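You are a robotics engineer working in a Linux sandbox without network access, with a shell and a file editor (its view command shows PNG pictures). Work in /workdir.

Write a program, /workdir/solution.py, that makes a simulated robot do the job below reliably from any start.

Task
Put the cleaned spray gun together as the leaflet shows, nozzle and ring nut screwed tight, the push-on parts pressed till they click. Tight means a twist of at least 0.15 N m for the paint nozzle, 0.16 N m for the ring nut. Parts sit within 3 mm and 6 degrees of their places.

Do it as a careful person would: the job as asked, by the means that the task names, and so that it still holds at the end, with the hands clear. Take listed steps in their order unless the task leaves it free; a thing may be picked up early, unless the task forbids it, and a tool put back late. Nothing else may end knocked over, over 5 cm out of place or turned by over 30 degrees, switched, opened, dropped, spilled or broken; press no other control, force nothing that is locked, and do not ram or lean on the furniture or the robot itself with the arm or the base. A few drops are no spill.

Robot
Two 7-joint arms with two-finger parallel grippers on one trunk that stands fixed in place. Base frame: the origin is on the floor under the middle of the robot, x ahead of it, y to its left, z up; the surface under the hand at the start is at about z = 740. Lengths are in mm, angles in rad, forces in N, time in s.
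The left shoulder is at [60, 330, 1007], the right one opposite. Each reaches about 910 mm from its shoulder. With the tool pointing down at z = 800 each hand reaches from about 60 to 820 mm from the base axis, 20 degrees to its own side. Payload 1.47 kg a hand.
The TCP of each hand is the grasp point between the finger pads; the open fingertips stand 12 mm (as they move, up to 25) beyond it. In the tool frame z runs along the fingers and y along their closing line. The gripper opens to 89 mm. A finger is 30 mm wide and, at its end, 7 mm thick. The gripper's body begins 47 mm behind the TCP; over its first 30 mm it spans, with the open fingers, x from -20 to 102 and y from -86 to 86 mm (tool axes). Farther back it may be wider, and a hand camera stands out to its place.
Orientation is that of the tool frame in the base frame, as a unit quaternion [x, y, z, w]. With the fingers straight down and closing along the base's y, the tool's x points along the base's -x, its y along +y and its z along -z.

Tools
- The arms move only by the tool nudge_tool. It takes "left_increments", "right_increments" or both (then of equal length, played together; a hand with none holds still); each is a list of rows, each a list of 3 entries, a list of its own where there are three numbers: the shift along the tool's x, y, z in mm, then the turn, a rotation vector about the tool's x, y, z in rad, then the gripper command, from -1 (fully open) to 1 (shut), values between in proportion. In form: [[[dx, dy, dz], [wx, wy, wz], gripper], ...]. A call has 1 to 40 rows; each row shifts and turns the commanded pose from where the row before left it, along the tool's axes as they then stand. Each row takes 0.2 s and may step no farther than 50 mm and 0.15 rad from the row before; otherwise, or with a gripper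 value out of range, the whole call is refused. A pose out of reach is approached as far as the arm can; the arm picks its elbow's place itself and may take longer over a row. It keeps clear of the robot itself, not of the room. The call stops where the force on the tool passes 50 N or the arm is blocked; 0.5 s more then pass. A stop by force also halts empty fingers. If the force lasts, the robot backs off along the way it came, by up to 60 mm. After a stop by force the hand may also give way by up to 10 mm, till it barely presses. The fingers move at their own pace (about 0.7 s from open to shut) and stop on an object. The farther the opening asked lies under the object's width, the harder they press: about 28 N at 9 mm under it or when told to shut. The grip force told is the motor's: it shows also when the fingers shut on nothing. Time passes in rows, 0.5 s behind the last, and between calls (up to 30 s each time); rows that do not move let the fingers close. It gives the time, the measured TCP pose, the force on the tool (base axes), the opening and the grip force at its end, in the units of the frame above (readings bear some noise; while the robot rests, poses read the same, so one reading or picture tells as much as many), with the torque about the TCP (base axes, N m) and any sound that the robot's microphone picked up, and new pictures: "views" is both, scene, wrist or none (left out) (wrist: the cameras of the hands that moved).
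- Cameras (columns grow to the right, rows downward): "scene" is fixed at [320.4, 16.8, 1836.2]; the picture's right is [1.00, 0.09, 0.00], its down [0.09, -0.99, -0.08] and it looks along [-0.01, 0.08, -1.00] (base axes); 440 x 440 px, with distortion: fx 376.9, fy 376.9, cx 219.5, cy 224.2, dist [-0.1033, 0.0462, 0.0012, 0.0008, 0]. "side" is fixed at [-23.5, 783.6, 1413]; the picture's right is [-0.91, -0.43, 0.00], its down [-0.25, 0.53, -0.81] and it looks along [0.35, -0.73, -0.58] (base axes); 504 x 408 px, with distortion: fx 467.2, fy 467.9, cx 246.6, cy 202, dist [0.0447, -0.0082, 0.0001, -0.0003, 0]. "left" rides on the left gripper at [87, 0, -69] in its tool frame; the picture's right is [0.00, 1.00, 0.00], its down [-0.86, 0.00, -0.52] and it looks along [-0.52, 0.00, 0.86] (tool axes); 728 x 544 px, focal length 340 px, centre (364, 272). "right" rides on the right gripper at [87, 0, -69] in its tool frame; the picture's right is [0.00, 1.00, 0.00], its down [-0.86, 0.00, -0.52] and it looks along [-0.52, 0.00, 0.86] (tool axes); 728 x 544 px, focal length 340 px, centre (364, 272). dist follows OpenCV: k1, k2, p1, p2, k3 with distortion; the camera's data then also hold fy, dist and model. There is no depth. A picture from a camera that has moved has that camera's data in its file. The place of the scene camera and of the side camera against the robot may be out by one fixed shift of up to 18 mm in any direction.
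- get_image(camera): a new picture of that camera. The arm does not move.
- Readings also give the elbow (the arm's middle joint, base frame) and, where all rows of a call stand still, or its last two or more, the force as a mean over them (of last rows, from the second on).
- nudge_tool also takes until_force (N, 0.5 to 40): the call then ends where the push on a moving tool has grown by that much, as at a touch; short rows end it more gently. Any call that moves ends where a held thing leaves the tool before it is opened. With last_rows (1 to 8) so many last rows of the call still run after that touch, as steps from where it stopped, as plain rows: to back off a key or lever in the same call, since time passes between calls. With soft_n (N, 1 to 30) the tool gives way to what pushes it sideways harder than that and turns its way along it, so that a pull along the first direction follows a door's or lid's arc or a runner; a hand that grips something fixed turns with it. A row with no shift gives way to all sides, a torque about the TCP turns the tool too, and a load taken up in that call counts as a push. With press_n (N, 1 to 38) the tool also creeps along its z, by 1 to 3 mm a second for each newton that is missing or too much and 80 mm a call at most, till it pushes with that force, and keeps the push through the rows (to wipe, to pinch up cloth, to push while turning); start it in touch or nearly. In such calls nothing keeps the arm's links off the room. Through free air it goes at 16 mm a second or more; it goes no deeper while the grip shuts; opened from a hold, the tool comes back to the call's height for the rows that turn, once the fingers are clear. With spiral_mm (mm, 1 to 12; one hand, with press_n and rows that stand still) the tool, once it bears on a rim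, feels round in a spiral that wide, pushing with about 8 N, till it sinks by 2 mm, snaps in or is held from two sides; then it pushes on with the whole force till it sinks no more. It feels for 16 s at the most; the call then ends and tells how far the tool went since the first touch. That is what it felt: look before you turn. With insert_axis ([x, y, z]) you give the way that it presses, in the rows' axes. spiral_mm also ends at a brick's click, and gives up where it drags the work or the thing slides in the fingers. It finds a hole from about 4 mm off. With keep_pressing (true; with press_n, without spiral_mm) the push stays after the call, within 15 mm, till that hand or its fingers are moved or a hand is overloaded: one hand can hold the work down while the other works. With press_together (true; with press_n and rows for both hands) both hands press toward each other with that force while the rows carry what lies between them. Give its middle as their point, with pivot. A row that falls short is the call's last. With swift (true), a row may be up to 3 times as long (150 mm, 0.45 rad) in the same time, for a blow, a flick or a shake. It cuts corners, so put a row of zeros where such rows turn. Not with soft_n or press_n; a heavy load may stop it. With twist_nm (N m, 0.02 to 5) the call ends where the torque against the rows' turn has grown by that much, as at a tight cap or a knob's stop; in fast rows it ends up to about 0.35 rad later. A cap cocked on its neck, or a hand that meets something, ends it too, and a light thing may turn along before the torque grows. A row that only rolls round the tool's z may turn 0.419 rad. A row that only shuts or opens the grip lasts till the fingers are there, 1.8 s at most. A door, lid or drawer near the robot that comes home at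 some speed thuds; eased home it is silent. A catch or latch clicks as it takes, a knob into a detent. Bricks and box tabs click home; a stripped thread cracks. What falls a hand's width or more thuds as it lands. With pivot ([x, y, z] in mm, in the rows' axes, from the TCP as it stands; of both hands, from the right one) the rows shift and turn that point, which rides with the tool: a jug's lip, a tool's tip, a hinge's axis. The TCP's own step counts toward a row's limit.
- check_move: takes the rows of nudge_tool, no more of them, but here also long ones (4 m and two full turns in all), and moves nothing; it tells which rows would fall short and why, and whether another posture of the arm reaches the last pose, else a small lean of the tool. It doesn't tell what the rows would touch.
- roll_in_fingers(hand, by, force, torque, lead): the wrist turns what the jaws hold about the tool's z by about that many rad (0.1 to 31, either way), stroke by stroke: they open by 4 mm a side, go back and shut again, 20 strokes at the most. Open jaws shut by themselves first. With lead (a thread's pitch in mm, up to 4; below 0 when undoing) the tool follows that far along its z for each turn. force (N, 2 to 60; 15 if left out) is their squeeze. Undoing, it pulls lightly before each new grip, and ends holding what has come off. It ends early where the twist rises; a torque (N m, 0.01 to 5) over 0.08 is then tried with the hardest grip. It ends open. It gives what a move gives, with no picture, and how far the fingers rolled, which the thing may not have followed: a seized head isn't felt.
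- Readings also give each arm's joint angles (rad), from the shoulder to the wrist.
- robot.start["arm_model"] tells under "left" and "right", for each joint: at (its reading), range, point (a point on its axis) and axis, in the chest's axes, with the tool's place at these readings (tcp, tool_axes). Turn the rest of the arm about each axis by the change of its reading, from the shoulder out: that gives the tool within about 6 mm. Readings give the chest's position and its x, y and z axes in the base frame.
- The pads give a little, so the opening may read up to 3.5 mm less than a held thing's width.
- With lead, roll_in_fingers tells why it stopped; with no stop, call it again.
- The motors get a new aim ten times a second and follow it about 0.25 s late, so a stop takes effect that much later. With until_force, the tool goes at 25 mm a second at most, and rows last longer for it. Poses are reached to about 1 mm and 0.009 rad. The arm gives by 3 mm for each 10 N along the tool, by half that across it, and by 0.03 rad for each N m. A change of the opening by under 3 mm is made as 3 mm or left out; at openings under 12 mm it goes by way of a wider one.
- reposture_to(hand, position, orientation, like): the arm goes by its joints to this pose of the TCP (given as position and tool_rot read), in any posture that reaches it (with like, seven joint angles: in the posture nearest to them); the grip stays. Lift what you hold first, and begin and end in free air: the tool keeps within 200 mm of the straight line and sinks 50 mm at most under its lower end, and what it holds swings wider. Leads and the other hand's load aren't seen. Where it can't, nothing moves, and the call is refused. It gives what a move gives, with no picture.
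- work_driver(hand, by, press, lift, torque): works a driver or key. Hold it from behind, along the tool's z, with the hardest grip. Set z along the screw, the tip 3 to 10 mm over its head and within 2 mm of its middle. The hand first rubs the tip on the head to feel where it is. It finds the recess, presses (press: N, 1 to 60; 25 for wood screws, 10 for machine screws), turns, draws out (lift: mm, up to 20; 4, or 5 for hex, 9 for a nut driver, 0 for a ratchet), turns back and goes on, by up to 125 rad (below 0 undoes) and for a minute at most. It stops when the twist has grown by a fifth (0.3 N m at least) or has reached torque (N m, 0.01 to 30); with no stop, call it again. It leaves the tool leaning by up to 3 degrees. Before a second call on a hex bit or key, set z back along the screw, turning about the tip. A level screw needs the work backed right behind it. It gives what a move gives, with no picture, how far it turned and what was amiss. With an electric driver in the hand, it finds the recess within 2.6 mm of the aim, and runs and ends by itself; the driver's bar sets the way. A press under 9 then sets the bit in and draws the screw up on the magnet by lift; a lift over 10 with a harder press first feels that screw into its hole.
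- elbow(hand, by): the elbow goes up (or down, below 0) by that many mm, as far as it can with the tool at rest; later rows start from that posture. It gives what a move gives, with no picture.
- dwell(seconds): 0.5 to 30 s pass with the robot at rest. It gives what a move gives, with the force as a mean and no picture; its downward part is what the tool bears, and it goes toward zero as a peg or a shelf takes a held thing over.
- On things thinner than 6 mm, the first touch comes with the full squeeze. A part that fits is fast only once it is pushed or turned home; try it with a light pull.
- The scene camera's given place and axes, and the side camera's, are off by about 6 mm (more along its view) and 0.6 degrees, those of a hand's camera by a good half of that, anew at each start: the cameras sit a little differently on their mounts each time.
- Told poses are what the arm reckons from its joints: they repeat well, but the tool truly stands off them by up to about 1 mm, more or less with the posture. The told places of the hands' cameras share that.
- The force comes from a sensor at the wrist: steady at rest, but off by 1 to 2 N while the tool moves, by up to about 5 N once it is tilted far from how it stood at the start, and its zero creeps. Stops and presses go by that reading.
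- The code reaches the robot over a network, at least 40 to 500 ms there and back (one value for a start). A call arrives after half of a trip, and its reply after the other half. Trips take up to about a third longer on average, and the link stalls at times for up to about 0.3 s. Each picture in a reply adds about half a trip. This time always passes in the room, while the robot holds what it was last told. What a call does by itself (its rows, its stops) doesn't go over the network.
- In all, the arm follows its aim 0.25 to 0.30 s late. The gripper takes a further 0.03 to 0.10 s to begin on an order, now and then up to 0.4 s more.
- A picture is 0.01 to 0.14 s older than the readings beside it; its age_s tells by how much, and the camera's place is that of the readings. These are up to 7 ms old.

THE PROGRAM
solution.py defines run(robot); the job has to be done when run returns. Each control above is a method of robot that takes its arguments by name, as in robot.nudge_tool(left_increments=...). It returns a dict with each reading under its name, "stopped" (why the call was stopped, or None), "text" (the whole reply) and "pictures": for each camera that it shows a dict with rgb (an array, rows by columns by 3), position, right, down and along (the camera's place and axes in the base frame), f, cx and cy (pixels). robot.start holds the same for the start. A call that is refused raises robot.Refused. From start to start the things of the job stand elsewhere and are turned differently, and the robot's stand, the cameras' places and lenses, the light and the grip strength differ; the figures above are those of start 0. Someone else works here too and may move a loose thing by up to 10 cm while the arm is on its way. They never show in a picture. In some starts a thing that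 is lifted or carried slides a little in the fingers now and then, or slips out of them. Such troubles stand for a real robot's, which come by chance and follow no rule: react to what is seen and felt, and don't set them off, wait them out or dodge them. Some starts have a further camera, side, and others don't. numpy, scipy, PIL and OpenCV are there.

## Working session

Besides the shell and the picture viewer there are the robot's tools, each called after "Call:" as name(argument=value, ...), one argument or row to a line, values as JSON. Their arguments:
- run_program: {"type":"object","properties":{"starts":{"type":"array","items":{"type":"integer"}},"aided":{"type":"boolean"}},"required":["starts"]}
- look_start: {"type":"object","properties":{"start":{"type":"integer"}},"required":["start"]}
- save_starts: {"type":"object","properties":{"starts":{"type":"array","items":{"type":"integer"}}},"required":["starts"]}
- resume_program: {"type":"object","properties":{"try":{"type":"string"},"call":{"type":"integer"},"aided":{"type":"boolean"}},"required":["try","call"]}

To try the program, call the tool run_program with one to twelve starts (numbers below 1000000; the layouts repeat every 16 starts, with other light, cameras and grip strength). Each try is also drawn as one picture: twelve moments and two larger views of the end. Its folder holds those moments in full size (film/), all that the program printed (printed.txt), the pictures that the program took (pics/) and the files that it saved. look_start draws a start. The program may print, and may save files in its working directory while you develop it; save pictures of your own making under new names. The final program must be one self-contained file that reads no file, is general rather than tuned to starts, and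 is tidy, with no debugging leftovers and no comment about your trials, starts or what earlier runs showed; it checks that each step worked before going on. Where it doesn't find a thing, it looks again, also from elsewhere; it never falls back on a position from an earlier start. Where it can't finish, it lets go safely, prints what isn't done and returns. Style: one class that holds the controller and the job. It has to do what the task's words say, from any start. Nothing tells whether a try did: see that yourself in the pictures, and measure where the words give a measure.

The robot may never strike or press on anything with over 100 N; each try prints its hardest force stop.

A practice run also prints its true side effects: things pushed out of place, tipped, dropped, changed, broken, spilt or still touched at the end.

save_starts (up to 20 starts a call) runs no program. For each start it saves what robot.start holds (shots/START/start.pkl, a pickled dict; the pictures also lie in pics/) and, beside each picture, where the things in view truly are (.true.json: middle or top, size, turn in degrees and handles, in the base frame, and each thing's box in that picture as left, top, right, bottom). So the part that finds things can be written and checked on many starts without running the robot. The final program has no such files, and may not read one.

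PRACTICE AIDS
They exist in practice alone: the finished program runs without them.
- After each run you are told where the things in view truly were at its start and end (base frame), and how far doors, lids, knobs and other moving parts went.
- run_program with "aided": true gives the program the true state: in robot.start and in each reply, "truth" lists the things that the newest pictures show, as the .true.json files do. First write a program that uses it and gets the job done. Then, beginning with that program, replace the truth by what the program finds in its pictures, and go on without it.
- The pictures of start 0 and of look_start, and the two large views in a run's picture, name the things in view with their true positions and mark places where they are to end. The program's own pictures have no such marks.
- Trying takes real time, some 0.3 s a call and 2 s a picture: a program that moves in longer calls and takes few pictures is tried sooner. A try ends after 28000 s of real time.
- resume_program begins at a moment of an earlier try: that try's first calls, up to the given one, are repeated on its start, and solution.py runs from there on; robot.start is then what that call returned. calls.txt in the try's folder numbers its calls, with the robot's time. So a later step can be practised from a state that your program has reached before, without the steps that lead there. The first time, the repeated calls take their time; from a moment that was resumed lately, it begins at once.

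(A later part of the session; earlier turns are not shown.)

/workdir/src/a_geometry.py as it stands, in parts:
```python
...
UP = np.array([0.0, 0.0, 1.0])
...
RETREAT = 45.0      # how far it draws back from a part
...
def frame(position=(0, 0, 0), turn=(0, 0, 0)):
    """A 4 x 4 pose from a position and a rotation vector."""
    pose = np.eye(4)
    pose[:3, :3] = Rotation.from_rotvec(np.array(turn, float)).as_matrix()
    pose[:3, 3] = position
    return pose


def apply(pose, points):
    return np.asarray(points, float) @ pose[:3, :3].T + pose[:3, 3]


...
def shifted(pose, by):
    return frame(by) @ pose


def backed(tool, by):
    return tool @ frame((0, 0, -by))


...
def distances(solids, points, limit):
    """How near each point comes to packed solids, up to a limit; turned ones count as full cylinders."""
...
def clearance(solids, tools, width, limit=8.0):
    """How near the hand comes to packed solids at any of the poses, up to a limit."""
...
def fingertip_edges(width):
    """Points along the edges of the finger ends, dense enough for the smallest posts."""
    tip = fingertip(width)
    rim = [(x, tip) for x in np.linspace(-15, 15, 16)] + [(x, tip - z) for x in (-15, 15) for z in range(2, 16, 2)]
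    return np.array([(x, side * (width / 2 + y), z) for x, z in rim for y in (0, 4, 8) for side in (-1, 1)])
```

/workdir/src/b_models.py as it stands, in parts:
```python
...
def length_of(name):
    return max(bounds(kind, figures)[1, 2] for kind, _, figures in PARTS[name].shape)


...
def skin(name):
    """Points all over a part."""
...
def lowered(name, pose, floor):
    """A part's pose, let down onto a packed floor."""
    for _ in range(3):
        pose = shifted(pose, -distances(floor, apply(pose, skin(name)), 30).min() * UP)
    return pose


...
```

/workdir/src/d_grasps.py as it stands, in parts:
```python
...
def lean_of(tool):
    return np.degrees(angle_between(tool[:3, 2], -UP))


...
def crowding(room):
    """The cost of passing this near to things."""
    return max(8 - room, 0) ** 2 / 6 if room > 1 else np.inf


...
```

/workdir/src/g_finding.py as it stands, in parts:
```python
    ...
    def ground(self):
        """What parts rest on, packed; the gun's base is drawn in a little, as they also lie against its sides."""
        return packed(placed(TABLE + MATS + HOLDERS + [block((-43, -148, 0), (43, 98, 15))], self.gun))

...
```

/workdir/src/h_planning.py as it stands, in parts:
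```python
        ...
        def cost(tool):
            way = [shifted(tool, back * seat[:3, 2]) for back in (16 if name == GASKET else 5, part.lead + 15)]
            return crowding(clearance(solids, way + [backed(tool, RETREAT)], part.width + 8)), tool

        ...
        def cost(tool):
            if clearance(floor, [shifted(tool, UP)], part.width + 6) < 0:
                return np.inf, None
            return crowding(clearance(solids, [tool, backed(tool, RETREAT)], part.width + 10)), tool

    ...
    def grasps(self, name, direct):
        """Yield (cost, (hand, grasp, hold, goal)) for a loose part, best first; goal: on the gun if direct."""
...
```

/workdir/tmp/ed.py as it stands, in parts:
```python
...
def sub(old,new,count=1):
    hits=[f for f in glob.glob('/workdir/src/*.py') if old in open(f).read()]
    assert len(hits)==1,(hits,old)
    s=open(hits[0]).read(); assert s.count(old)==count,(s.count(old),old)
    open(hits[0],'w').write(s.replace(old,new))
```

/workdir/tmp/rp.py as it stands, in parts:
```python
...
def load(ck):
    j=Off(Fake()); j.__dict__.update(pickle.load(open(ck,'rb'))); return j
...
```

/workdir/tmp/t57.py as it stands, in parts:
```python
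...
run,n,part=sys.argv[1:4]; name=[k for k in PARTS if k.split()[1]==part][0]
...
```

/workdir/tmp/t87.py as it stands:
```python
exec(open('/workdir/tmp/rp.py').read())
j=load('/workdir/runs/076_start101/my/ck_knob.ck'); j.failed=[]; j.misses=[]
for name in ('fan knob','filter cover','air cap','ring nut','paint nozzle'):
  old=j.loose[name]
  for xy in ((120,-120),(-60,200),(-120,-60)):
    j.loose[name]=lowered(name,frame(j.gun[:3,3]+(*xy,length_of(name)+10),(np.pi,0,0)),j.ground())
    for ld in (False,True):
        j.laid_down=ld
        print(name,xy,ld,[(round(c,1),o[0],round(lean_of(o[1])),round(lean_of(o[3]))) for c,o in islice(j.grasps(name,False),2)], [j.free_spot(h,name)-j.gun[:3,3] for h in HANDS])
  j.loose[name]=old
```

```bash
cd /workdir/tmp && cat ed.py && cat > e32.py <<'EOF'
from ed import sub
sub('h_planning', '''        def cost(tool):
            if clearance(floor, [shifted(tool, UP)], part.width + 6) < 0:
                return np.inf, None
            return crowding(clearance(solids, [tool, backed(tool, RETREAT)], part.width + 10)), tool
''', '''        def cost(tool):
            fall = max(-distances(floor, apply(tool, fingertip_edges(part.width)), 2).min() - 1, 0)
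            tool = shifted(tool, fall * UP)    # the fingers may reach the bench a little before a small part does
            if fall > 9 or clearance(floor, [shifted(tool, 1.5 * UP)], part.width + 6) < 0:
                return np.inf, None
            return fall + crowding(clearance(solids, [tool, backed(tool, RETREAT)], part.width + 10)), tool
''')
EOF
python3 e32.py; cd ..; sed -n '/^def distances/,/^def /p' src/a_geometry.py; sed -n '/^def hand_points/,/^def /p' src/a_geometry.py; time python3 tmp/t87.py
```

```text
import glob
def sub(old,new,count=1):
    hits=[f for f in glob.glob('/workdir/src/*.py') if old in open(f).read()]
    assert len(hits)==1,(hits,old)
    s=open(hits[0]).read(); assert s.count(old)==count,(s.count(old),old)
    open(hits[0],'w').write(s.replace(old,new))
def distances(solids, points, limit):
    """How near each point comes to packed solids, up to a limit; turned ones count as full cylinders."""
    axes, middles, halves, rounded, extents = solids
    points = np.ascontiguousarray(points.T)
    low, high = points.min(1) - limit, points.max(1) + limit
    nearest = np.full(points.shape[1], float(limit))
    for i in np.flatnonzero(((middles + extents > low) & (middles - extents < high)).all(1)):
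        gaps = abs(axes[i].T @ (points - middles[i][:, None]))
        if rounded[i]:
            gaps[1] = np.sqrt(gaps[0] ** 2 + gaps[1] ** 2)
        gaps = (gaps - halves[i][:, None])[int(rounded[i]):]
        nearest = np.minimum(nearest, np.sqrt((np.maximum(gaps, 0) ** 2).sum(0)) + np.minimum(gaps.max(0), 0))
    return nearest


def hull(shape, margin=0.0):
def hand_points(width):
    """Points on the fingers, their links, the gripper's body and the wrist, each with a margin for its coarseness."""
    return ((surface(fingers(width)[:4], 6), 0), (surface(fingers(width)[4:], 8), 1),
            (surface(HAND[:5], 11), 2), (surface(HAND[5:], 30), 5))


def clearance(solids, tools, width, limit=8.0):
fan knob (120, -120) False [] [array([120.01, -79.99,   0.  ]), array([ 120.01, -119.99,    0.  ])]
fan knob (120, -120) True [] [array([120.01, -79.99,   0.  ]), array([ 120.01, -119.99,    0.  ])]
fan knob (-60, 200) False [] [array([120.01, -79.99,   0.  ]), array([ 120.01, -119.99,    0.  ])]
fan knob (-60, 200) True [] [array([120.01, -79.99,   0.  ]), array([ 120.01, -119.99,    0.  ])]
fan knob (-120, -60) False [] [array([120.01, -79.99,   0.  ]), array([ 120.01, -119.99,    0.  ])]
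fan knob (-120, -60) True [] [array([120.01, -79.99,   0.  ]), array([ 120.01, -119.99,    0.  ])]
filter cover (120, -120) False [(np.float64(19.4), 'right', 60, 30), (np.float64(19.8), 'right', 60, 30)] [array([120.01, -79.99,   0.  ]), array([ 120.01, -119.99,    0.  ])]
filter cover (120, -120) True [(np.float64(38.2), 'right', 60, 30), (np.float64(38.6), 'right', 60, 30)] [array([120.01, -79.99,   0.  ]), array([ 120.01, -119.99,    0.  ])]
filter cover (-60, 200) False [(np.float64(22.2), 'left', 60, 30), (np.float64(25.5), 'right', 60, 30)] [array([120.01, -79.99,   0.  ]), array([ 120.01, -119.99,    0.  ])]
filter cover (-60, 200) True [(np.float64(41.1), 'left', 60, 30), (np.float64(44.4), 'right', 60, 30)] [array([120.01, -79.99,   0.  ]), array([ 120.01, -119.99,    0.  ])]
filter cover (-120, -60) False [(np.float64(32.7), 'left', 30, 60), (np.float64(35.7), 'left', 30, 61)] [array([120.01, -79.99,   0.  ]), array([ 120.01, -119.99,    0.  ])]
filter cover (-120, -60) True [(np.float64(51.5), 'left', 30, 60), (np.float64(54.5), 'left', 30, 61)] [array([120.01, -79.99,   0.  ]), array([ 120.01, -119.99,    0.  ])]
air cap (120, -120) False [(np.float64(20.7), 'right', 30, 60), (np.float64(20.7), 'right', 45, 45)] [array([-140.  ,  -40.01,    0.  ]), array([-140.  ,  -40.01,    0.  ])]
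air cap (120, -120) True [(np.float64(39.5), 'right', 30, 60), (np.float64(39.5), 'right', 45, 45)] [array([-140.  ,  -40.01,    0.  ]), array([-140.  ,  -40.01,    0.  ])]
air cap (-60, 200) False [(np.float64(21.3), 'left', 45, 45), (np.float64(21.3), 'left', 45, 45)] [array([-140.  ,  -40.01,    0.  ]), array([-140.  ,  -40.01,    0.  ])]
air cap (-60, 200) True [(np.float64(40.1), 'left', 45, 45), (np.float64(40.1), 'left', 45, 45)] [array([-140.  ,  -40.01,    0.  ]), array([-140.  ,  -40.01,    0.  ])]
air cap (-120, -60) False [(np.float64(20.9), 'right', 30, 60), (np.float64(20.9), 'right', 60, 30)] [array([-140.  ,  -40.01,    0.  ]), array([-140.  ,  -40.01,    0.  ])]
air cap (-120, -60) True [(np.float64(39.7), 'right', 30, 60), (np.float64(39.7), 'right', 60, 30)] [array([-140.  ,  -40.01,    0.  ]), array([-140.  ,  -40.01,    0.  ])]
ring nut (120, -120) False [(np.float64(19.6), 'right', 60, 30), (np.float64(20.0), 'left', 60, 33)] [array([ 59.99, 160.  ,   6.  ]), array([ 120.01, -119.99,    0.  ])]
ring nut (120, -120) True [(np.float64(38.5), 'right', 60, 30), (np.float64(38.8), 'left', 60, 33)] [array([ 59.99, 160.  ,   6.  ]), array([ 120.01, -119.99,    0.  ])]
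ring nut (-60, 200) False [(np.float64(17.2), 'left', 60, 33), (np.float64(20.5), 'left', 30, 60)] [array([ 59.99, 160.  ,   6.  ]), array([ 120.01, -119.99,    0.  ])]
ring nut (-60, 200) True [(np.float64(36.1), 'left', 60, 33), (np.float64(39.3), 'left', 30, 60)] [array([ 59.99, 160.  ,   6.  ]), array([ 120.01, -119.99,    0.  ])]
ring nut (-120, -60) False [(np.float64(25.0), 'left', 60, 30), (np.float64(27.8), 'right', 60, 30)] [array([ 59.99, 160.  ,   6.  ]), array([ 120.01, -119.99,    0.  ])]
ring nut (-120, -60) True [(np.float64(43.9), 'left', 60, 30), (np.float64(46.6), 'right', 60, 30)] [array([ 59.99, 160.  ,   6.  ]), array([ 120.01, -119.99,    0.  ])]
paint nozzle (120, -120) False [(np.float64(14.9), 'right', 60, 30), (np.float64(14.9), 'right', 60, 30)] [array([-60.02, 260.  ,   6.  ]), array([-159.99, -120.01,    0.  ])]
paint nozzle (120, -120) True [(np.float64(33.7), 'right', 60, 30), (np.float64(33.8), 'right', 60, 30)] [array([-60.02, 260.  ,   6.  ]), array([-159.99, -120.01,    0.  ])]
paint nozzle (-60, 200) False [(np.float64(14.7), 'left', 60, 30), (np.float64(14.7), 'left', 60, 30)] [array([-60.02, 260.  ,   6.  ]), array([-159.99, -120.01,    0.  ])]
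paint nozzle (-60, 200) True [(np.float64(33.5), 'left', 60, 30), (np.float64(33.6), 'left', 60, 30)] [array([-60.02, 260.  ,   6.  ]), array([-159.99, -120.01,    0.  ])]
paint nozzle (-120, -60) False [(np.float64(23.4), 'left', 60, 30), (np.float64(25.6), 'left', 45, 45)] [array([-60.02, 260.  ,   6.  ]), array([-159.99, -120.01,    0.  ])]
paint nozzle (-120, -60) True [(np.float64(42.2), 'left', 60, 30), (np.float64(44.4), 'left', 45, 45)] [array([-60.02, 260.  ,   6.  ]), array([-159.99, -120.01,    0.  ])]Traceback (most recent call last):
  File "/workdir/tmp/e32.py", line 2, in <module>
    sub('h_planning', '''        def cost(tool):
    ~~~^^^^^^^^^^^^^^^^^^^^^^^^^^^^^^^^^^^^^^^^^
                if clearance(floor, [shifted(tool, UP)], part.width + 6) < 0:
                ^^^^^^^^^^^^^^^^^^^^^^^^^^^^^^^^^^^^^^^^^^^^^^^^^^^^^^^^^^^^^
    ...<7 lines>...
                return fall + crowding(clearance(solids, [tool, backed(tool, RETREAT)], part.width + 10)), tool
                ^^^^^^^^^^^^^^^^^^^^^^^^^^^^^^^^^^^^^^^^^^^^^^^^^^^^^^^^^^^^^^^^^^^^^^^^^^^^^^^^^^^^^^^^^^^^^^^
    ''')
    ^^^^
  File "/workdir/tmp/ed.py", line 4, in sub
    assert len(hits)==1,(hits,old)
           ^^^^^^^^^^^^
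AssertionError: ([], 'h_planning')

real	1m8.274s
user	1m8.233s
sys	0m0.164s
```

```bash
cd /workdir/tmp && cat > e32.py <<'EOF'
from ed import sub
sub('''        def cost(tool):
            if clearance(floor, [shifted(tool, UP)], part.width + 6) < 0:
                return np.inf, None
            return crowding(clearance(solids, [tool, backed(tool, RETREAT)], part.width + 10)), tool
''', '''        def cost(tool):
            fall = max(spot[2] - apply(tool, fingertip_edges(part.width))[:, 2].min() - 0.5, 0)
            tool = shifted(tool, fall * UP)    # the fingers may reach the bench a little before a small part does
            if fall > 9 or clearance(floor, [shifted(tool, UP)], part.width + 6) < 0:
                return np.inf, None
            return fall + crowding(clearance(solids, [tool, backed(tool, RETREAT)], part.width + 10)), tool
''')
EOF
python3 e32.py; cd ..; cat > tmp/t88.py <<'EOF'
exec(open('/workdir/tmp/rp.py').read())
j=load('/workdir/runs/076_start101/my/ck_knob.ck'); j.failed=[]; j.misses=[]
def lowest(name,o): 
    return round(apply(o[3]@o[2],skin(name))[:,2].min()-740,1), (o[3]@o[2])[2,2].round(1)
for name in sys.argv[1:]:
  old=j.loose[name]
  for turn in ((np.pi,0,0),(np.pi/2,0,0),(-np.pi/2,0,0),(0,np.pi/2,0),(0,-np.pi/2,0)):
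   for xy in ((120,-120),(-60,200),(-120,-60)):
    j.loose[name]=lowered(name,frame(j.gun[:3,3]+(*xy,length_of(name)+20),turn),j.ground())
    out=[]
    for ld,direct in ((False,False),(True,False),(True,True)):
        j.laid_down=ld
        out.append([(round(float(c),1),o[0],round(lean_of(o[1])),round(lean_of(o[3])),*map(float,lowest(name,o))) for c,o in islice(j.grasps(name,direct),1)])
    print(name,np.round(turn,1),xy,*out)
  j.loose[name]=old
EOF
time python3 tmp/t88.py 'fan knob'
```

```text
fan knob [3.1 0.  0. ] (120, -120) [(24.4, 'right', 60, 30, 4.9, 0.0)] [(43.3, 'right', 60, 30, 4.9, 0.0)] []
fan knob [3.1 0.  0. ] (-60, 200) [(26.0, 'left', 60, 30, 4.9, 0.0)] [(44.8, 'left', 60, 30, 4.9, 0.0)] []
fan knob [3.1 0.  0. ] (-120, -60) [] [] []
fan knob [1.6 0.  0. ] (120, -120) [(3.5, 'right', 0, 0, 0.5, 0.0)] [(22.3, 'right', 0, 0, 0.5, 0.0)] [(12.9, 'right', 15, 75, 70.5, 1.0)]
fan knob [1.6 0.  0. ] (-60, 200) [(4.6, 'left', 0, 0, 0.5, 0.0)] [(23.5, 'left', 0, 0, 0.5, 0.0)] [(13.1, 'left', 15, 75, 70.5, 1.0)]
fan knob [1.6 0.  0. ] (-120, -60) [(12.4, 'right', 0, 0, 0.5, 0.0)] [(31.3, 'right', 0, 0, 0.5, 0.0)] [(22.2, 'right', 15, 75, 70.5, 1.0)]
fan knob [-1.6  0.   0. ] (120, -120) [(3.6, 'right', 0, 0, 0.5, 0.0)] [(22.4, 'right', 0, 0, 0.5, 0.0)] [(12.8, 'right', 15, 75, 70.5, 1.0)]
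fan knob [-1.6  0.   0. ] (-60, 200) [(4.9, 'left', 0, 0, 0.5, 0.0)] [(23.8, 'left', 0, 0, 0.5, 0.0)] [(13.3, 'left', 15, 75, 70.5, 1.0)]
fan knob [-1.6  0.   0. ] (-120, -60) [] [] []
fan knob [0.  1.6 0. ] (120, -120) [(3.6, 'right', 0, 0, 0.5, 0.0)] [(22.4, 'right', 0, 0, 0.5, 0.0)] [(14.4, 'right', 0, 90, 70.5, 1.0)]
fan knob [0.  1.6 0. ] (-60, 200) [(4.5, 'left', 0, 0, 0.5, 0.0)] [(23.4, 'left', 0, 0, 0.5, 0.0)] [(13.0, 'left', 15, 75, 70.5, 1.0)]
fan knob [0.  1.6 0. ] (-120, -60) [] [] []
fan knob [ 0.  -1.6  0. ] (120, -120) [(3.3, 'right', 0, 0, 0.5, 0.0)] [(22.1, 'right', 0, 0, 0.5, 0.0)] [(17.0, 'right', 15, 75, 70.5, 1.0)]
fan knob [ 0.  -1.6  0. ] (-60, 200) [(4.8, 'right', 0, 0, 0.5, 0.0)] [(23.7, 'right', 0, 0, 0.5, 0.0)] [(13.3, 'left', 15, 75, 70.5, 1.0)]
fan knob [ 0.  -1.6  0. ] (-120, -60) [(15.9, 'right', 0, 0, 0.5, 0.0)] [(34.7, 'right', 0, 0, 0.5, 0.0)] [(24.4, 'right', 15, 75, 70.5, 1.0)]
real	0m25.949s
user	0m26.054s
sys	0m0.076s
```

```bash
cd /workdir; nproc; sed -i 's/for xy in ((120,-120),(-60,200),(-120,-60)):/for xy in ((120,-120),(-60,200)):/' tmp/t88.py; sed -i 's/for turn in ((np.pi,0,0),/for turn in ((0,0,0),(np.pi,0,0),/' tmp/t88.py; for n in 'tube strainer' 'valve stem' 'valve spring' 'air filter' 'air baffle' 'suction tube' 'cup gasket'; do (OMP_NUM_THREADS=1 python3 tmp/t88.py "$n" > "tmp/o88_$n.txt" 2>&1 &) ; done; sleep 100; cat tmp/o88_*
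```

```text
2
air baffle [0 0 0] (120, -120) [(1.0, 'right', 0, 0, 0.5, 1.0)] [(1.0, 'right', 0, 0, 0.5, 1.0)] [(1.1, 'right', 0, 0, 125.5, 1.0)]
air baffle [0 0 0] (-60, 200) [(2.1, 'left', 0, 0, 0.5, 1.0)] [(2.1, 'left', 0, 0, 0.5, 1.0)] [(1.6, 'left', 0, 0, 125.5, 1.0)]
air baffle [3.1 0.  0. ] (120, -120) [(21.2, 'right', 60, 30, 0.5, 0.0)] [(40.1, 'right', 60, 30, 0.5, 0.0)] []
air baffle [3.1 0.  0. ] (-60, 200) [(25.6, 'left', 60, 30, 0.5, 0.0)] [(44.5, 'left', 60, 30, 0.5, 0.0)] []
air baffle [1.6 0.  0. ] (120, -120) [(3.5, 'right', 0, 0, 0.5, 0.0)] [(13.5, 'right', 30, 60, 0.5, 1.0)] [(13.3, 'right', 30, 60, 125.5, 1.0)]
air baffle [1.6 0.  0. ] (-60, 200) [(4.7, 'left', 0, 0, 0.5, 0.0)] [(21.6, 'right', 30, 60, 0.5, 1.0)] [(15.5, 'left', 15, 75, 125.5, 1.0)]
air baffle [-1.6  0.   0. ] (120, -120) [(3.6, 'right', 0, 0, 0.5, 0.0)] [(20.9, 'right', 30, 60, 0.5, 1.0)] [(13.6, 'right', 30, 60, 125.5, 1.0)]
air baffle [-1.6  0.   0. ] (-60, 200) [(4.9, 'left', 0, 0, 0.5, 0.0)] [(14.7, 'right', 30, 60, 0.5, 1.0)] [(13.7, 'left', 30, 60, 125.5, 1.0)]
air baffle [0.  1.6 0. ] (120, -120) [(3.6, 'right', 0, 0, 0.5, 0.0)] [(22.4, 'right', 0, 0, 0.5, 0.0)] [(15.4, 'right', 0, 90, 125.5, 1.0)]
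air baffle [0.  1.6 0. ] (-60, 200) [(4.5, 'left', 0, 0, 0.5, 0.0)] [(14.7, 'right', 30, 60, 0.5, 1.0)] [(13.4, 'left', 30, 60, 125.5, 1.0)]
air baffle [ 0.  -1.6  0. ] (120, -120) [(3.3, 'right', 0, 0, 0.5, 0.0)] [(22.1, 'right', 0, 0, 0.5, 0.0)] [(15.0, 'right', 21, 75, 125.5, 1.0)]
air baffle [ 0.  -1.6  0. ] (-60, 200) [(4.8, 'right', 0, 0, 0.5, 0.0)] [(15.3, 'right', 30, 60, 0.5, 1.0)] [(14.9, 'left', 15, 75, 125.5, 1.0)]
air filter [0 0 0] (120, -120) [(0.2, 'right', 0, 0, 0.8, 1.0)] [(0.2, 'right', 0, 0, 0.8, 1.0)] [(0.7, 'right', 0, 0, 57.3, 1.0)]
air filter [0 0 0] (-60, 200) [(0.0, 'left', 0, 0, 6.8, 1.0)] [(0.0, 'left', 0, 0, 6.8, 1.0)] [(0.4, 'left', 0, 0, 57.3, 1.0)]
air filter [3.1 0.  0. ] (120, -120) [(19.0, 'right', 60, 30, 4.6, 0.0)] [(37.8, 'right', 60, 30, 4.6, 0.0)] []
air filter [3.1 0.  0. ] (-60, 200) [(21.5, 'right', 60, 30, 4.6, 0.0)] [(40.3, 'right', 60, 30, 4.6, 0.0)] []
air filter [1.6 0.  0. ] (120, -120) [(3.6, 'right', 0, 0, 0.5, 0.0)] [(11.4, 'right', 45, 45, 0.8, 1.0)] [(16.8, 'right', 61, 30, 57.3, 1.0)]
air filter [1.6 0.  0. ] (-60, 200) [(3.4, 'left', 0, 0, 6.5, 0.0)] [(13.0, 'right', 30, 60, 0.8, 1.0)] []
air filter [-1.6  0.   0. ] (120, -120) [(3.7, 'right', 0, 0, 0.5, 0.0)] [(12.3, 'right', 30, 60, 0.8, 1.0)] []
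air filter [-1.6  0.   0. ] (-60, 200) [(3.4, 'left', 0, 0, 6.5, 0.0)] [(11.2, 'left', 45, 45, 6.8, 1.0)] []
air filter [0.  1.6 0. ] (120, -120) [(3.5, 'right', 0, 0, 0.5, 0.0)] [(22.4, 'right', 0, 0, 0.5, 0.0)] []
air filter [0.  1.6 0. ] (-60, 200) [(3.3, 'left', 0, 0, 6.5, 0.0)] [(11.8, 'left', 30, 60, 6.8, 1.0)] []
air filter [ 0.  -1.6  0. ] (120, -120) [(3.4, 'right', 0, 0, 0.5, 0.0)] [(21.8, 'right', 33, 60, 0.8, 1.0)] []
air filter [ 0.  -1.6  0. ] (-60, 200) [(6.2, 'left', 15, 15, 6.5, 0.0)] [(18.5, 'right', 33, 60, 0.8, 1.0)] []
cup gasket [0 0 0] (120, -120) [(12.2, 'right', 38, 58, 0.5, 0.0)] [(12.2, 'right', 38, 58, 0.5, 0.0)] []
cup gasket [0 0 0] (-60, 200) [(13.5, 'left', 38, 58, 0.5, 0.0)] [(13.5, 'left', 38, 58, 0.5, 0.0)] []
cup gasket [3.1 0.  0. ] (120, -120) [] [] []
cup gasket [3.1 0.  0. ] (-60, 200) [] [] []
cup gasket [1.6 0.  0. ] (120, -120) [(0.1, 'right', 0, 0, 0.5, 0.0)] [(0.1, 'right', 0, 0, 0.5, 0.0)] [(1.7, 'right', 0, 0, 71.6, 0.0)]
cup gasket [1.6 0.  0. ] (-60, 200) [(1.4, 'left', 0, 0, 0.5, 0.0)] [(1.4, 'left', 0, 0, 0.5, 0.0)] [(3.0, 'left', 0, 0, 71.6, 0.0)]
cup gasket [-1.6  0.   0. ] (120, -120) [(2.1, 'right', 0, 0, 0.5, 0.0)] [(4.1, 'left', 0, 0, 0.5, 0.0)] [(4.7, 'right', 0, 0, 71.6, 0.0)]
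cup gasket [-1.6  0.   0. ] (-60, 200) [(2.1, 'right', 0, 0, 0.5, 0.0)] [(2.1, 'right', 0, 0, 0.5, 0.0)] [(3.7, 'right', 0, 0, 71.6, 0.0)]
cup gasket [0.  1.6 0. ] (120, -120) [(0.3, 'right', 0, 0, 0.5, 0.0)] [(0.3, 'right', 0, 0, 0.5, 0.0)] [(1.9, 'right', 0, 0, 71.6, 0.0)]
cup gasket [0.  1.6 0. ] (-60, 200) [(1.6, 'right', 0, 0, 0.5, 0.0)] [(1.6, 'right', 0, 0, 0.5, 0.0)] [(3.2, 'right', 0, 0, 71.6, 0.0)]
cup gasket [ 0.  -1.6  0. ] (120, -120) [(0.4, 'right', 0, 0, 0.5, 0.0)] [(0.4, 'right', 0, 0, 0.5, 0.0)] [(2.0, 'right', 0, 0, 71.6, 0.0)]
cup gasket [ 0.  -1.6  0. ] (-60, 200) [(1.5, 'left', 0, 0, 0.5, 0.0)] [(1.5, 'left', 0, 0, 0.5, 0.0)] [(3.1, 'left', 0, 0, 71.6, 0.0)]
suction tube [0 0 0] (120, -120) [] [] [(11.2, 'right', 45, 45, 95.5, 0.0)]
suction tube [0 0 0] (-60, 200) [] [] [(12.5, 'right', 45, 45, 95.5, 0.0)]
suction tube [3.1 0.  0. ] (120, -120) [] [] []
suction tube [3.1 0.  0. ] (-60, 200) [] [] []
suction tube [1.6 0.  0. ] (120, -120) [(0.4, 'right', 0, 0, 0.5, 0.0)] [(0.4, 'right', 0, 0, 0.5, 0.0)] [(0.5, 'right', 0, 0, 95.5, 0.0)]
suction tube [1.6 0.  0. ] (-60, 200) [(0.4, 'left', 0, 0, 6.5, 0.0)] [(0.4, 'left', 0, 0, 6.5, 0.0)] [(1.4, 'right', 0, 0, 95.5, 0.0)]
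suction tube [-1.6  0.   0. ] (120, -120) [(0.6, 'right', 0, 0, 0.5, 0.0)] [(0.6, 'right', 0, 0, 0.5, 0.0)] [(0.6, 'right', 0, 0, 95.5, 0.0)]
suction tube [-1.6  0.   0. ] (-60, 200) [(0.6, 'left', 0, 0, 6.5, 0.0)] [(0.6, 'left', 0, 0, 6.5, 0.0)] [(1.9, 'left', 0, 0, 95.5, 0.0)]
suction tube [0.  1.6 0. ] (120, -120) [(1.4, 'right', 0, 0, 0.5, 0.0)] [(1.4, 'right', 0, 0, 0.5, 0.0)] [(0.5, 'right', 0, 0, 95.5, 0.0)]
suction tube [0.  1.6 0. ] (-60, 200) [(0.3, 'left', 0, 0, 6.5, 0.0)] [(0.3, 'left', 0, 0, 6.5, 0.0)] [(1.6, 'left', 0, 0, 95.5, 0.0)]
suction tube [ 0.  -1.6  0. ] (120, -120) [(0.2, 'right', 0, 0, 0.5, 0.0)] [(0.2, 'right', 0, 0, 0.5, 0.0)] [(0.3, 'right', 0, 0, 95.5, 0.0)]
suction tube [ 0.  -1.6  0. ] (-60, 200) [(0.5, 'left', 0, 0, 6.5, 0.0)] [(0.5, 'left', 0, 0, 6.5, 0.0)] [(1.8, 'right', 0, 0, 95.5, 0.0)]
tube strainer [0 0 0] (120, -120) [(3.2, 'right', 0, 0, 0.5, 1.0)] [(17.4, 'right', 60, 30, 6.1, 0.0)] [(11.1, 'right', 45, 45, 90.0, 0.0)]
tube strainer [0 0 0] (-60, 200) [(4.3, 'left', 0, 0, 0.5, 1.0)] [(23.1, 'left', 0, 0, 0.5, 1.0)] [(12.4, 'right', 45, 45, 90.0, 0.0)]
tube strainer [3.1 0.  0. ] (120, -120) [(21.3, 'right', 60, 30, 5.4, 0.0)] [(21.3, 'right', 60, 30, 5.4, 0.0)] []
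tube strainer [3.1 0.  0. ] (-60, 200) [(23.9, 'left', 60, 30, 5.4, 0.0)] [(23.9, 'left', 60, 30, 5.4, 0.0)] []
tube strainer [1.6 0.  0. ] (120, -120) [(0.5, 'right', 0, 0, 0.5, 0.0)] [(0.5, 'right', 0, 0, 0.5, 0.0)] [(0.5, 'right', 0, 0, 90.0, 0.0)]
tube strainer [1.6 0.  0. ] (-60, 200) [(1.5, 'left', 0, 0, 0.5, 0.0)] [(1.5, 'left', 0, 0, 0.5, 0.0)] [(1.7, 'right', 0, 0, 90.0, 0.0)]
tube strainer [-1.6  0.   0. ] (120, -120) [(0.6, 'right', 0, 0, 0.5, 0.0)] [(0.6, 'right', 0, 0, 0.5, 0.0)] [(0.6, 'right', 0, 0, 90.0, 0.0)]
tube strainer [-1.6  0.   0. ] (-60, 200) [(1.8, 'left', 0, 0, 0.5, 0.0)] [(1.8, 'left', 0, 0, 0.5, 0.0)] [(1.9, 'right', 0, 0, 90.0, 0.0)]
tube strainer [0.  1.6 0. ] (120, -120) [(0.4, 'right', 0, 0, 0.5, 0.0)] [(0.4, 'right', 0, 0, 0.5, 0.0)] [(0.4, 'right', 0, 0, 90.0, 0.0)]
tube strainer [0.  1.6 0. ] (-60, 200) [(1.4, 'left', 0, 0, 0.5, 0.0)] [(1.4, 'left', 0, 0, 0.5, 0.0)] [(1.9, 'right', 0, 0, 90.0, 0.0)]
tube strainer [ 0.  -1.6  0. ] (120, -120) [(0.3, 'right', 0, 0, 0.5, 0.0)] [(0.3, 'right', 0, 0, 0.5, 0.0)] [(0.3, 'right', 0, 0, 90.0, 0.0)]
tube strainer [ 0.  -1.6  0. ] (-60, 200) [(1.8, 'right', 0, 0, 0.5, 0.0)] [(1.8, 'right', 0, 0, 0.5, 0.0)] [(1.8, 'right', 0, 0, 90.0, 0.0)]
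valve spring [0 0 0] (120, -120) [(0.0, 'right', 0, 0, 0.5, 1.0)] [(0.0, 'right', 0, 0, 0.5, 1.0)] [(0.5, 'right', 0, 0, 113.0, 1.0)]
valve spring [0 0 0] (-60, 200) [(1.1, 'left', 0, 0, 0.5, 1.0)] [(1.1, 'left', 0, 0, 0.5, 1.0)] [(1.0, 'left', 0, 0, 113.0, 1.0)]
valve spring [3.1 0.  0. ] (120, -120) [] [] []
valve spring [3.1 0.  0. ] (-60, 200) [] [] []
valve spring [1.6 0.  0. ] (120, -120) [(3.5, 'right', 0, 0, 0.5, 0.0)] [(15.2, 'right', 30, 60, 0.5, 1.0)] []
valve spring [1.6 0.  0. ] (-60, 200) [(4.6, 'right', 0, 0, 0.5, 0.0)] [(20.2, 'right', 30, 60, 0.5, 1.0)] []
valve spring [-1.6  0.   0. ] (120, -120) [(3.6, 'right', 0, 0, 0.5, 0.0)] [(22.4, 'right', 0, 0, 0.5, 0.0)] []
valve spring [-1.6  0.   0. ] (-60, 200) [(4.9, 'left', 0, 0, 0.5, 0.0)] [(16.6, 'right', 30, 60, 0.5, 1.0)] []
valve spring [0.  1.6 0. ] (120, -120) [(3.6, 'right', 0, 0, 0.5, 0.0)] [(22.4, 'right', 0, 0, 0.5, 0.0)] []
valve spring [0.  1.6 0. ] (-60, 200) [(4.5, 'left', 0, 0, 0.5, 0.0)] [(16.5, 'right', 30, 60, 0.5, 1.0)] []
valve spring [ 0.  -1.6  0. ] (120, -120) [(3.3, 'right', 0, 0, 0.5, 0.0)] [(22.1, 'right', 0, 0, 0.5, 0.0)] []
valve spring [ 0.  -1.6  0. ] (-60, 200) [(4.8, 'right', 0, 0, 0.5, 0.0)] [(23.7, 'right', 0, 0, 0.5, 0.0)] []
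valve stem [0 0 0] (120, -120) [(1.3, 'right', 0, 0, 6.5, 1.0)] [(1.3, 'right', 0, 0, 6.5, 1.0)] [(2.0, 'right', 0, 0, 117.5, 1.0)]
valve stem [0 0 0] (-60, 200) [(0.0, 'left', 0, 0, 6.5, 1.0)] [(0.0, 'left', 0, 0, 6.5, 1.0)] [(2.5, 'left', 0, 0, 117.5, 1.0)]
valve stem [3.1 0.  0. ] (120, -120) [(21.7, 'right', 60, 30, 12.2, 0.0)] [(40.6, 'right', 60, 30, 12.2, 0.0)] []
valve stem [3.1 0.  0. ] (-60, 200) [(22.9, 'left', 45, 45, 15.1, 0.0)] [(41.7, 'left', 45, 45, 15.1, 0.0)] []
valve stem [1.6 0.  0. ] (120, -120) [(4.7, 'right', 0, 0, 6.5, 0.0)] [(15.7, 'right', 30, 60, 6.5, 1.0)] [(16.6, 'right', 0, 90, 117.5, 1.0)]
valve stem [1.6 0.  0. ] (-60, 200) [(3.4, 'left', 0, 0, 6.5, 0.0)] [(19.5, 'left', 30, 60, 6.5, 1.0)] [(16.8, 'left', 0, 90, 117.5, 1.0)]
valve stem [-1.6  0.   0. ] (120, -120) [(4.6, 'left', 0, 0, 6.5, 0.0)] [(15.6, 'right', 30, 60, 6.5, 1.0)] [(16.5, 'right', 0, 90, 117.5, 1.0)]
valve stem [-1.6  0.   0. ] (-60, 200) [(3.4, 'left', 0, 0, 6.5, 0.0)] [(15.0, 'left', 45, 45, 6.5, 1.0)] [(17.0, 'left', 0, 90, 117.5, 1.0)]
valve stem [0.  1.6 0. ] (120, -120) [(4.5, 'right', 0, 0, 6.5, 0.0)] [(23.4, 'right', 0, 0, 6.5, 0.0)] [(19.9, 'left', 0, 90, 117.5, 1.0)]
valve stem [0.  1.6 0. ] (-60, 200) [(3.3, 'left', 0, 0, 6.5, 0.0)] [(16.9, 'right', 30, 60, 6.5, 1.0)] [(16.7, 'left', 0, 90, 117.5, 1.0)]
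valve stem [ 0.  -1.6  0. ] (120, -120) [(4.5, 'right', 0, 0, 6.5, 0.0)] [(23.3, 'right', 0, 0, 6.5, 0.0)] [(16.4, 'right', 0, 90, 117.5, 1.0)]
valve stem [ 0.  -1.6  0. ] (-60, 200) [(10.9, 'left', 0, 0, 6.5, 0.0)] [(29.7, 'left', 0, 0, 6.5, 0.0)] []
```

```bash
cd /workdir; ./rs 076_start101 knob filter
```

```text
2279 lines
```

Call:
resume_program(
  try="075_start101",
  call=93,
  aided=true,
)

```text
start 101: the program ran to its end; ended at 701 s after 291 calls; force stops 0; side effects: none; picture: runs/078_start101/film.png
truly, at the start (base frame, mm): valve spring middle [581.0, 214.0, 758.0], turned -71.0 degrees; valve stem middle [524.0, -15.0, 766.0], turned -122.0 degrees; nozzle seal middle [275.0, 240.0, 757.0], turned -90.0 degrees; air baffle middle [347.0, 16.0, 746.0], turned -17.0 degrees; air cap middle [319.0, -85.0, 761.0], turned 138.0 degrees; air filter middle [268.0, 5.0, 761.0], turned -103.0 degrees; paint nozzle middle [325.0, -175.0, 754.0], turned 62.0 degrees; ring nut middle [472.0, 169.0, 760.0], turned -173.0 degrees; filter cover middle [630.0, 263.0, 750.0], turned 102.0 degrees; fan knob middle [313.0, 143.0, 754.0], turned -61.0 degrees; cup gasket middle [473.0, -317.0, 775.0], turned 180.0 degrees; suction tube middle [364.0, -310.0, 763.0], turned 0.0 degrees; tube strainer middle [281.0, -314.0, 764.0], turned 180.0 degrees
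truly, at the end (base frame, mm): valve spring middle [581.0, 214.0, 758.0], turned -71.0 degrees; valve stem middle [524.0, -15.0, 766.0], turned -122.0 degrees; nozzle seal middle [275.0, 240.0, 757.0], turned -90.0 degrees; air baffle middle [347.0, 16.0, 746.0], turned -17.0 degrees; air cap middle [318.0, -81.0, 761.0], turned 142.0 degrees; air filter middle [268.0, 5.0, 761.0], turned -103.0 degrees; paint nozzle middle [266.0, -166.0, 751.0], turned 46.0 degrees; ring nut middle [472.0, 169.0, 760.0], turned -173.0 degrees; filter cover middle [630.0, 263.0, 750.0], turned 102.0 degrees; fan knob middle [369.0, -40.0, 819.0], turned 11.0 degrees; cup gasket middle [473.0, -317.0, 775.0], turned 180.0 degrees; suction tube middle [364.0, -310.0, 763.0], turned 0.0 degrees; tube strainer middle [281.0, -314.0, 764.0], turned 180.0 degrees; flow cup middle [460.0, 460.0, 781.0], turned -90.0 degrees; paint sieve middle [360.0, 460.0, 762.0], turned -90.0 degrees; bubble level middle [280.0, 460.0, 759.0], turned -90.0 degrees
fan knob the hand was stopped on its way | END t=701 real=277
```

```bash
cd /workdir; sed -n '/^def right_way_round/,/^def /p' src/c_vision.py; grep -v "^look\|watch\|track" runs/078_start101/log.txt | cut -c1-220 | grep -n -B12 -A10 "SETBACK" | head -120
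```

```text
def right_way_round(name, pose, last, views):
    """The pose, reversed if the part's dark band is at the other end.

    A part whose ends look alike is taken to be upright, to lie much as it last did, or to have toppled over.
    """
    poses = pose, reversed_pose(name, pose)
    if name in ENDS_ALIKE:
        away = (middle_of(name, pose) - middle_of(name, last)) * (1, 1, 0)
        return poses[int(pose[:3, 2] @ (3 * UP + 2 * last[:3, 2] + away / (norm(away) + 10)) < 0)]
    if name not in DARK_BAND:
        return pose
    bands = np.array([apply(way, DARK_BAND[name] * UP) for way in poses])
    shade = np.zeros(2)
    for view in views:
        if in_sight(view, bands).all():
            sight = view["pose"][:3, 3] - bands
            sight -= np.outer(sight @ pose[:3, 2], pose[:3, 2])
            facing = bands + sight / norm(sight, axis=1)[:, None] * PARTS[name].width / 2
            shade += sample(view["rgb"], project(view, facing)[0])[:, 1]
    return poses[shade.argmin()]


def teal_spots(view):
49-grip right 33.7 33.6 0.0 [-0.6 -0.3 -0.1]
50-move right True [ 327.   -212.08  812.7 ] [ 0.55 -0.67  0.54] [-1.2 -1.7  0.5]   
51-move right True [ 338.72 -189.93  787.93] [-0.92  0.68  0.53] [-1.1 -1.3  0.7]   
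52-move right True [ 347.8  -174.4   770.23] [ 0.3  -0.43 -0.38] [-1.1 -1.9  0.9] {'until_force': 3}  
53-  CMP located fan knob err [ 0.66 -0.72  0.88] tilt est 180.0 true 180.0
54-grip right 20.7 24.0 16.5 [-1.1 -1.7  0.9]
55-grip right 0 24.0 27.6 [-1.1 -1.5  0.8]
56-  CMP gripped w=24.0 s0=0.71 fan knob err [ 0.36  0.28 -0.3 ] tilt est 179.4 true 180.0
57-move right True [ 328.1  -208.2   820.95] [0.35 0.38 0.21] [-1.  -1.9  0.9]   
58-  CMP held w=24.0 s0=0.71 fan knob err [ 0.52 -0.29  0.9 ] tilt est 179.5 true 180.0
59-   >> nudge_tool heard: thud | stopped in row 5 (right hand): the held thing left the tool; the commanded pose is now the measured one
60-move right False [ 545.74 -181.79  793.37] [-189.17  -23.07   81.81] [-1.2 -1.3  0.6]  stopped in row 5 (right hand): the held thing left the tool; the commanded pose is now the measured one [1.014, -1.203, -1.503, 3.018
61:SETBACK fan knob the hand was stopped on its way
62-grip right 32.7 32.8 0.0 [-1.  -1.3  0.6]
63-move right True [ 347.15 -223.52  896.46] [-0.55  0.01 -0.56] [-1.  -1.6  0.4]   
64-  SEARCH ['fan knob']
65-move right True [ 235.25 -275.77  990.55] [-0.45  0.46 -0.05] [-0.5  0.  -0.4]   
66-grip right 88.8 88.8 0.1 [-0.3 -0.2 -0.4]
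67-move right True [ 397.71 -195.77  955.83] [ 0.18 -0.58 -0.16] [-0.6 -0.8  0.5]   
68-move right True [ 235.25 -115.77  990.55] [ 0.   -0.29  0.25] [-0.6 -0.6  0. ]   
69-   candidate fan knob 0.00 [ -69.6  -155.33  113.58] [-0.23  0.14 -0.96]
70-   candidate fan knob 0.98 [-78.61 -64.33  11.97] [ 0.88 -0.48  0.01]
71-   candidate air cap 0.80 [-107.13  -41.86   20.69] [-0.  0.  1.]
--
76-grip right 33.7 33.6 0.1 [-0.5 -0.4 -0.1]
77-move right True [ 335.93 -122.51  831.13] [-0.23  0.9  -1.04] [-0.8  0.  -0.1]   
78-move right True [ 339.58 -113.86  797.45] [-0.08  0.01  0.63] [-0.7 -0.9  0.3]   
79-move right True [ 343.62 -108.39  773.3 ] [-0.86 -0.27  0.18] [-0.6 -0.5  0. ] {'until_force': 3}  
80-  CMP located fan knob err [ 0.73 -0.34  0.65] tilt est 88.2 true 90.0
81-grip right 20.7 24.0 18.1 [-0.7 -0.8  0.1]
82-grip right 0 24.0 27.0 [-0.8 -0.5  0. ]
83-  CMP gripped w=24.0 s0=0.41 fan knob err [1.97 0.09 0.57] tilt est 88.2 true 89.0
84-move right True [ 336.25 -120.94  850.55] [-0.28 -0.32 -0.02] [-0.8 -0.7 -0.3]   
85-  CMP held w=24.0 s0=0.41 fan knob err [ 1.19 -0.16  0.65] tilt est 88.2 true 89.0
86-   >> nudge_tool stopped in row 23 (right hand): the held thing left the tool; the commanded pose is now the measured one
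87-move right False [ 546.94 -159.34  798.07] [ 0.46 -0.17  0.44] [-0.8  0.  -0.2]  stopped in row 23 (right hand): the held thing left the tool; the commanded pose is now the measured one [2.67, -0.579, -2.276, 2.023, -0.6
88:SETBACK fan knob the hand was stopped on its way
89-grip right 32.7 32.8 0.0 [-0.7 -0.4 -0.3]
90-move right True [ 547.41 -160.01  828.62] [ 0.06 -0.25  0.2 ] [-0.7 -0.3 -0.6]   
91-  SEARCH ['fan knob']
92-move right True [ 457.94 -241.15  955.83] [ 0.22 -0.01  0.29] [-0.3 -0.6  0.6]   
93-grip right 88.8 88.8 0.1 [-0.2 -0.6  0.7]
94-move right True [ 577.31 -161.15  955.83] [-0.8  -0.47 -1.43] [-0.4 -0.8  0.7]   
95-move right True [457.94 -81.15 955.83] [-0.47 -0.29  0.39] [-0.3 -0.8  0.6]   
96-   candidate fan knob 0.11 [ 125.82 -111.6    37.27] [-0.55 -0.83  0.06]
97-   candidate fan knob 0.99 [133.58 -94.49   8.42] [ 0.  0. -1.]
98-   candidate fan knob 0.40 [ 37.54 -46.1   27.24] [-1.    0.    0.08]
```

```bash
cd /workdir; ./rs 076_start104 gasket tube
```

```text
2279 lines
```

Call:
resume_program(
  try="075_start104",
  call=574,
  aided=true,
)

```text
start 104: the program ran to its end; ended at 1199 s after 113 calls; force stops 0; side effects: none; picture: runs/079_start104/film.png
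truly, at the start (base frame, mm): valve spring middle [419.0, -8.0, 758.0], turned 63.0 degrees; valve stem middle [355.0, -138.0, 766.0], turned 42.0 degrees; nozzle seal middle [325.0, 240.0, 757.0], turned -90.0 degrees; air baffle middle [587.0, -146.0, 746.0], turned -77.0 degrees; air cap middle [545.0, 60.0, 764.0], turned -161.0 degrees; air filter middle [484.0, 138.0, 767.0], turned 109.0 degrees; paint nozzle middle [412.0, -196.0, 751.0], turned -7.0 degrees; ring nut middle [343.0, 300.0, 758.0], turned -93.0 degrees; filter cover middle [302.0, -52.0, 750.0], turned 131.0 degrees; fan knob middle [442.0, 83.0, 754.0], turned -131.0 degrees; cup gasket middle [523.0, -317.0, 775.0], turned -180.0 degrees; suction tube middle [414.0, -310.0, 763.0], turned 0.0 degrees; tube strainer middle [331.0, -314.0, 764.0], turned 180.0 degrees; leaflet middle [756.0, -62.0, 873.0], turned -99.0 degrees
truly, at the end (base frame, mm): valve spring middle [475.0, -40.0, 863.0], turned -35.0 degrees; valve stem middle [475.0, -40.0, 883.0], turned 27.0 degrees; nozzle seal middle [475.0, -40.0, 867.0], turned -127.0 degrees; air baffle middle [475.0, -39.0, 871.0], turned -76.0 degrees; air cap middle [475.0, -40.0, 898.0], turned 91.0 degrees; air filter middle [476.0, 20.0, 811.0], turned 96.0 degrees; paint nozzle middle [475.0, -40.0, 890.0], turned -64.0 degrees; ring nut middle [475.0, -40.0, 872.0], turned -134.0 degrees; filter cover middle [475.0, 20.0, 827.0], turned 136.0 degrees; fan knob middle [419.0, -40.0, 819.0], turned -123.0 degrees; cup gasket middle [475.0, -114.0, 840.0], turned -180.0 degrees; suction tube middle [414.0, -310.0, 763.0], turned 0.0 degrees; tube strainer middle [331.0, -314.0, 764.0], turned 180.0 degrees; bubble level middle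 [330.0, 460.0, 759.0], turned -90.0 degrees; paint sieve middle [410.0, 460.0, 762.0], turned -90.0 degrees; flow cup middle [510.0, 460.0, 781.0], turned -90.0 degrees
cup gasket the hand was stopped on its way | END t=1199 real=100
```

```bash
cd /workdir; ./rs 076_start105 stem seal
```

```text
2279 lines
```

Call:
resume_program(
  try="075_start105",
  call=255,
  aided=true,
)

```text
start 105: the program ran to its end; ended at 877 s after 174 calls; force stops 0; side effects: none; picture: runs/080_start105/film.png
truly, at the start (base frame, mm): valve spring middle [417.0, 201.0, 764.0], turned -35.0 degrees; valve stem middle [346.0, 454.0, 766.0], turned -158.0 degrees; nozzle seal middle [325.0, 340.0, 757.0], turned -90.0 degrees; air baffle middle [542.0, 62.0, 746.0], turned 50.0 degrees; air cap middle [637.0, 383.0, 761.0], turned 12.0 degrees; air filter middle [520.0, 240.0, 767.0], turned -146.0 degrees; paint nozzle middle [376.0, 11.0, 754.0], turned 36.0 degrees; ring nut middle [300.0, 154.0, 758.0], turned 66.0 degrees; filter cover middle [541.0, 372.0, 756.0], turned 30.0 degrees; fan knob middle [396.0, 111.0, 748.0], turned 83.0 degrees; cup gasket middle [523.0, -217.0, 775.0], turned -180.0 degrees; suction tube middle [414.0, -210.0, 763.0], turned 0.0 degrees; tube strainer middle [331.0, -214.0, 764.0], turned 180.0 degrees
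truly, at the end (base frame, mm): valve spring middle [476.0, 60.0, 863.0], turned -75.0 degrees; valve stem middle [476.0, 61.0, 882.0], turned -61.0 degrees; nozzle seal middle [325.0, 340.0, 757.0], turned -90.0 degrees; air baffle middle [434.0, 219.0, 752.0], turned 11.0 degrees; air cap middle [637.0, 383.0, 761.0], turned 12.0 degrees; air filter middle [475.0, 120.0, 811.0], turned -175.0 degrees; paint nozzle middle [376.0, 11.0, 754.0], turned 36.0 degrees; ring nut middle [300.0, 154.0, 758.0], turned 66.0 degrees; filter cover middle [475.0, 120.0, 827.0], turned -30.0 degrees; fan knob middle [419.0, 60.0, 819.0], turned -22.0 degrees; cup gasket middle [523.0, -217.0, 775.0], turned -180.0 degrees; suction tube middle [414.0, -210.0, 763.0], turned 0.0 degrees; tube strainer middle [331.0, -214.0, 764.0], turned 180.0 degrees; bubble level middle [330.0, 560.0, 759.0], turned -90.0 degrees; paint sieve middle [410.0, 560.0, 762.0], turned -90.0 degrees; flow cup middle [510.0, 560.0, 781.0], turned -90.0 degrees
valve stem the fingers met something | END t=877 real=385
```

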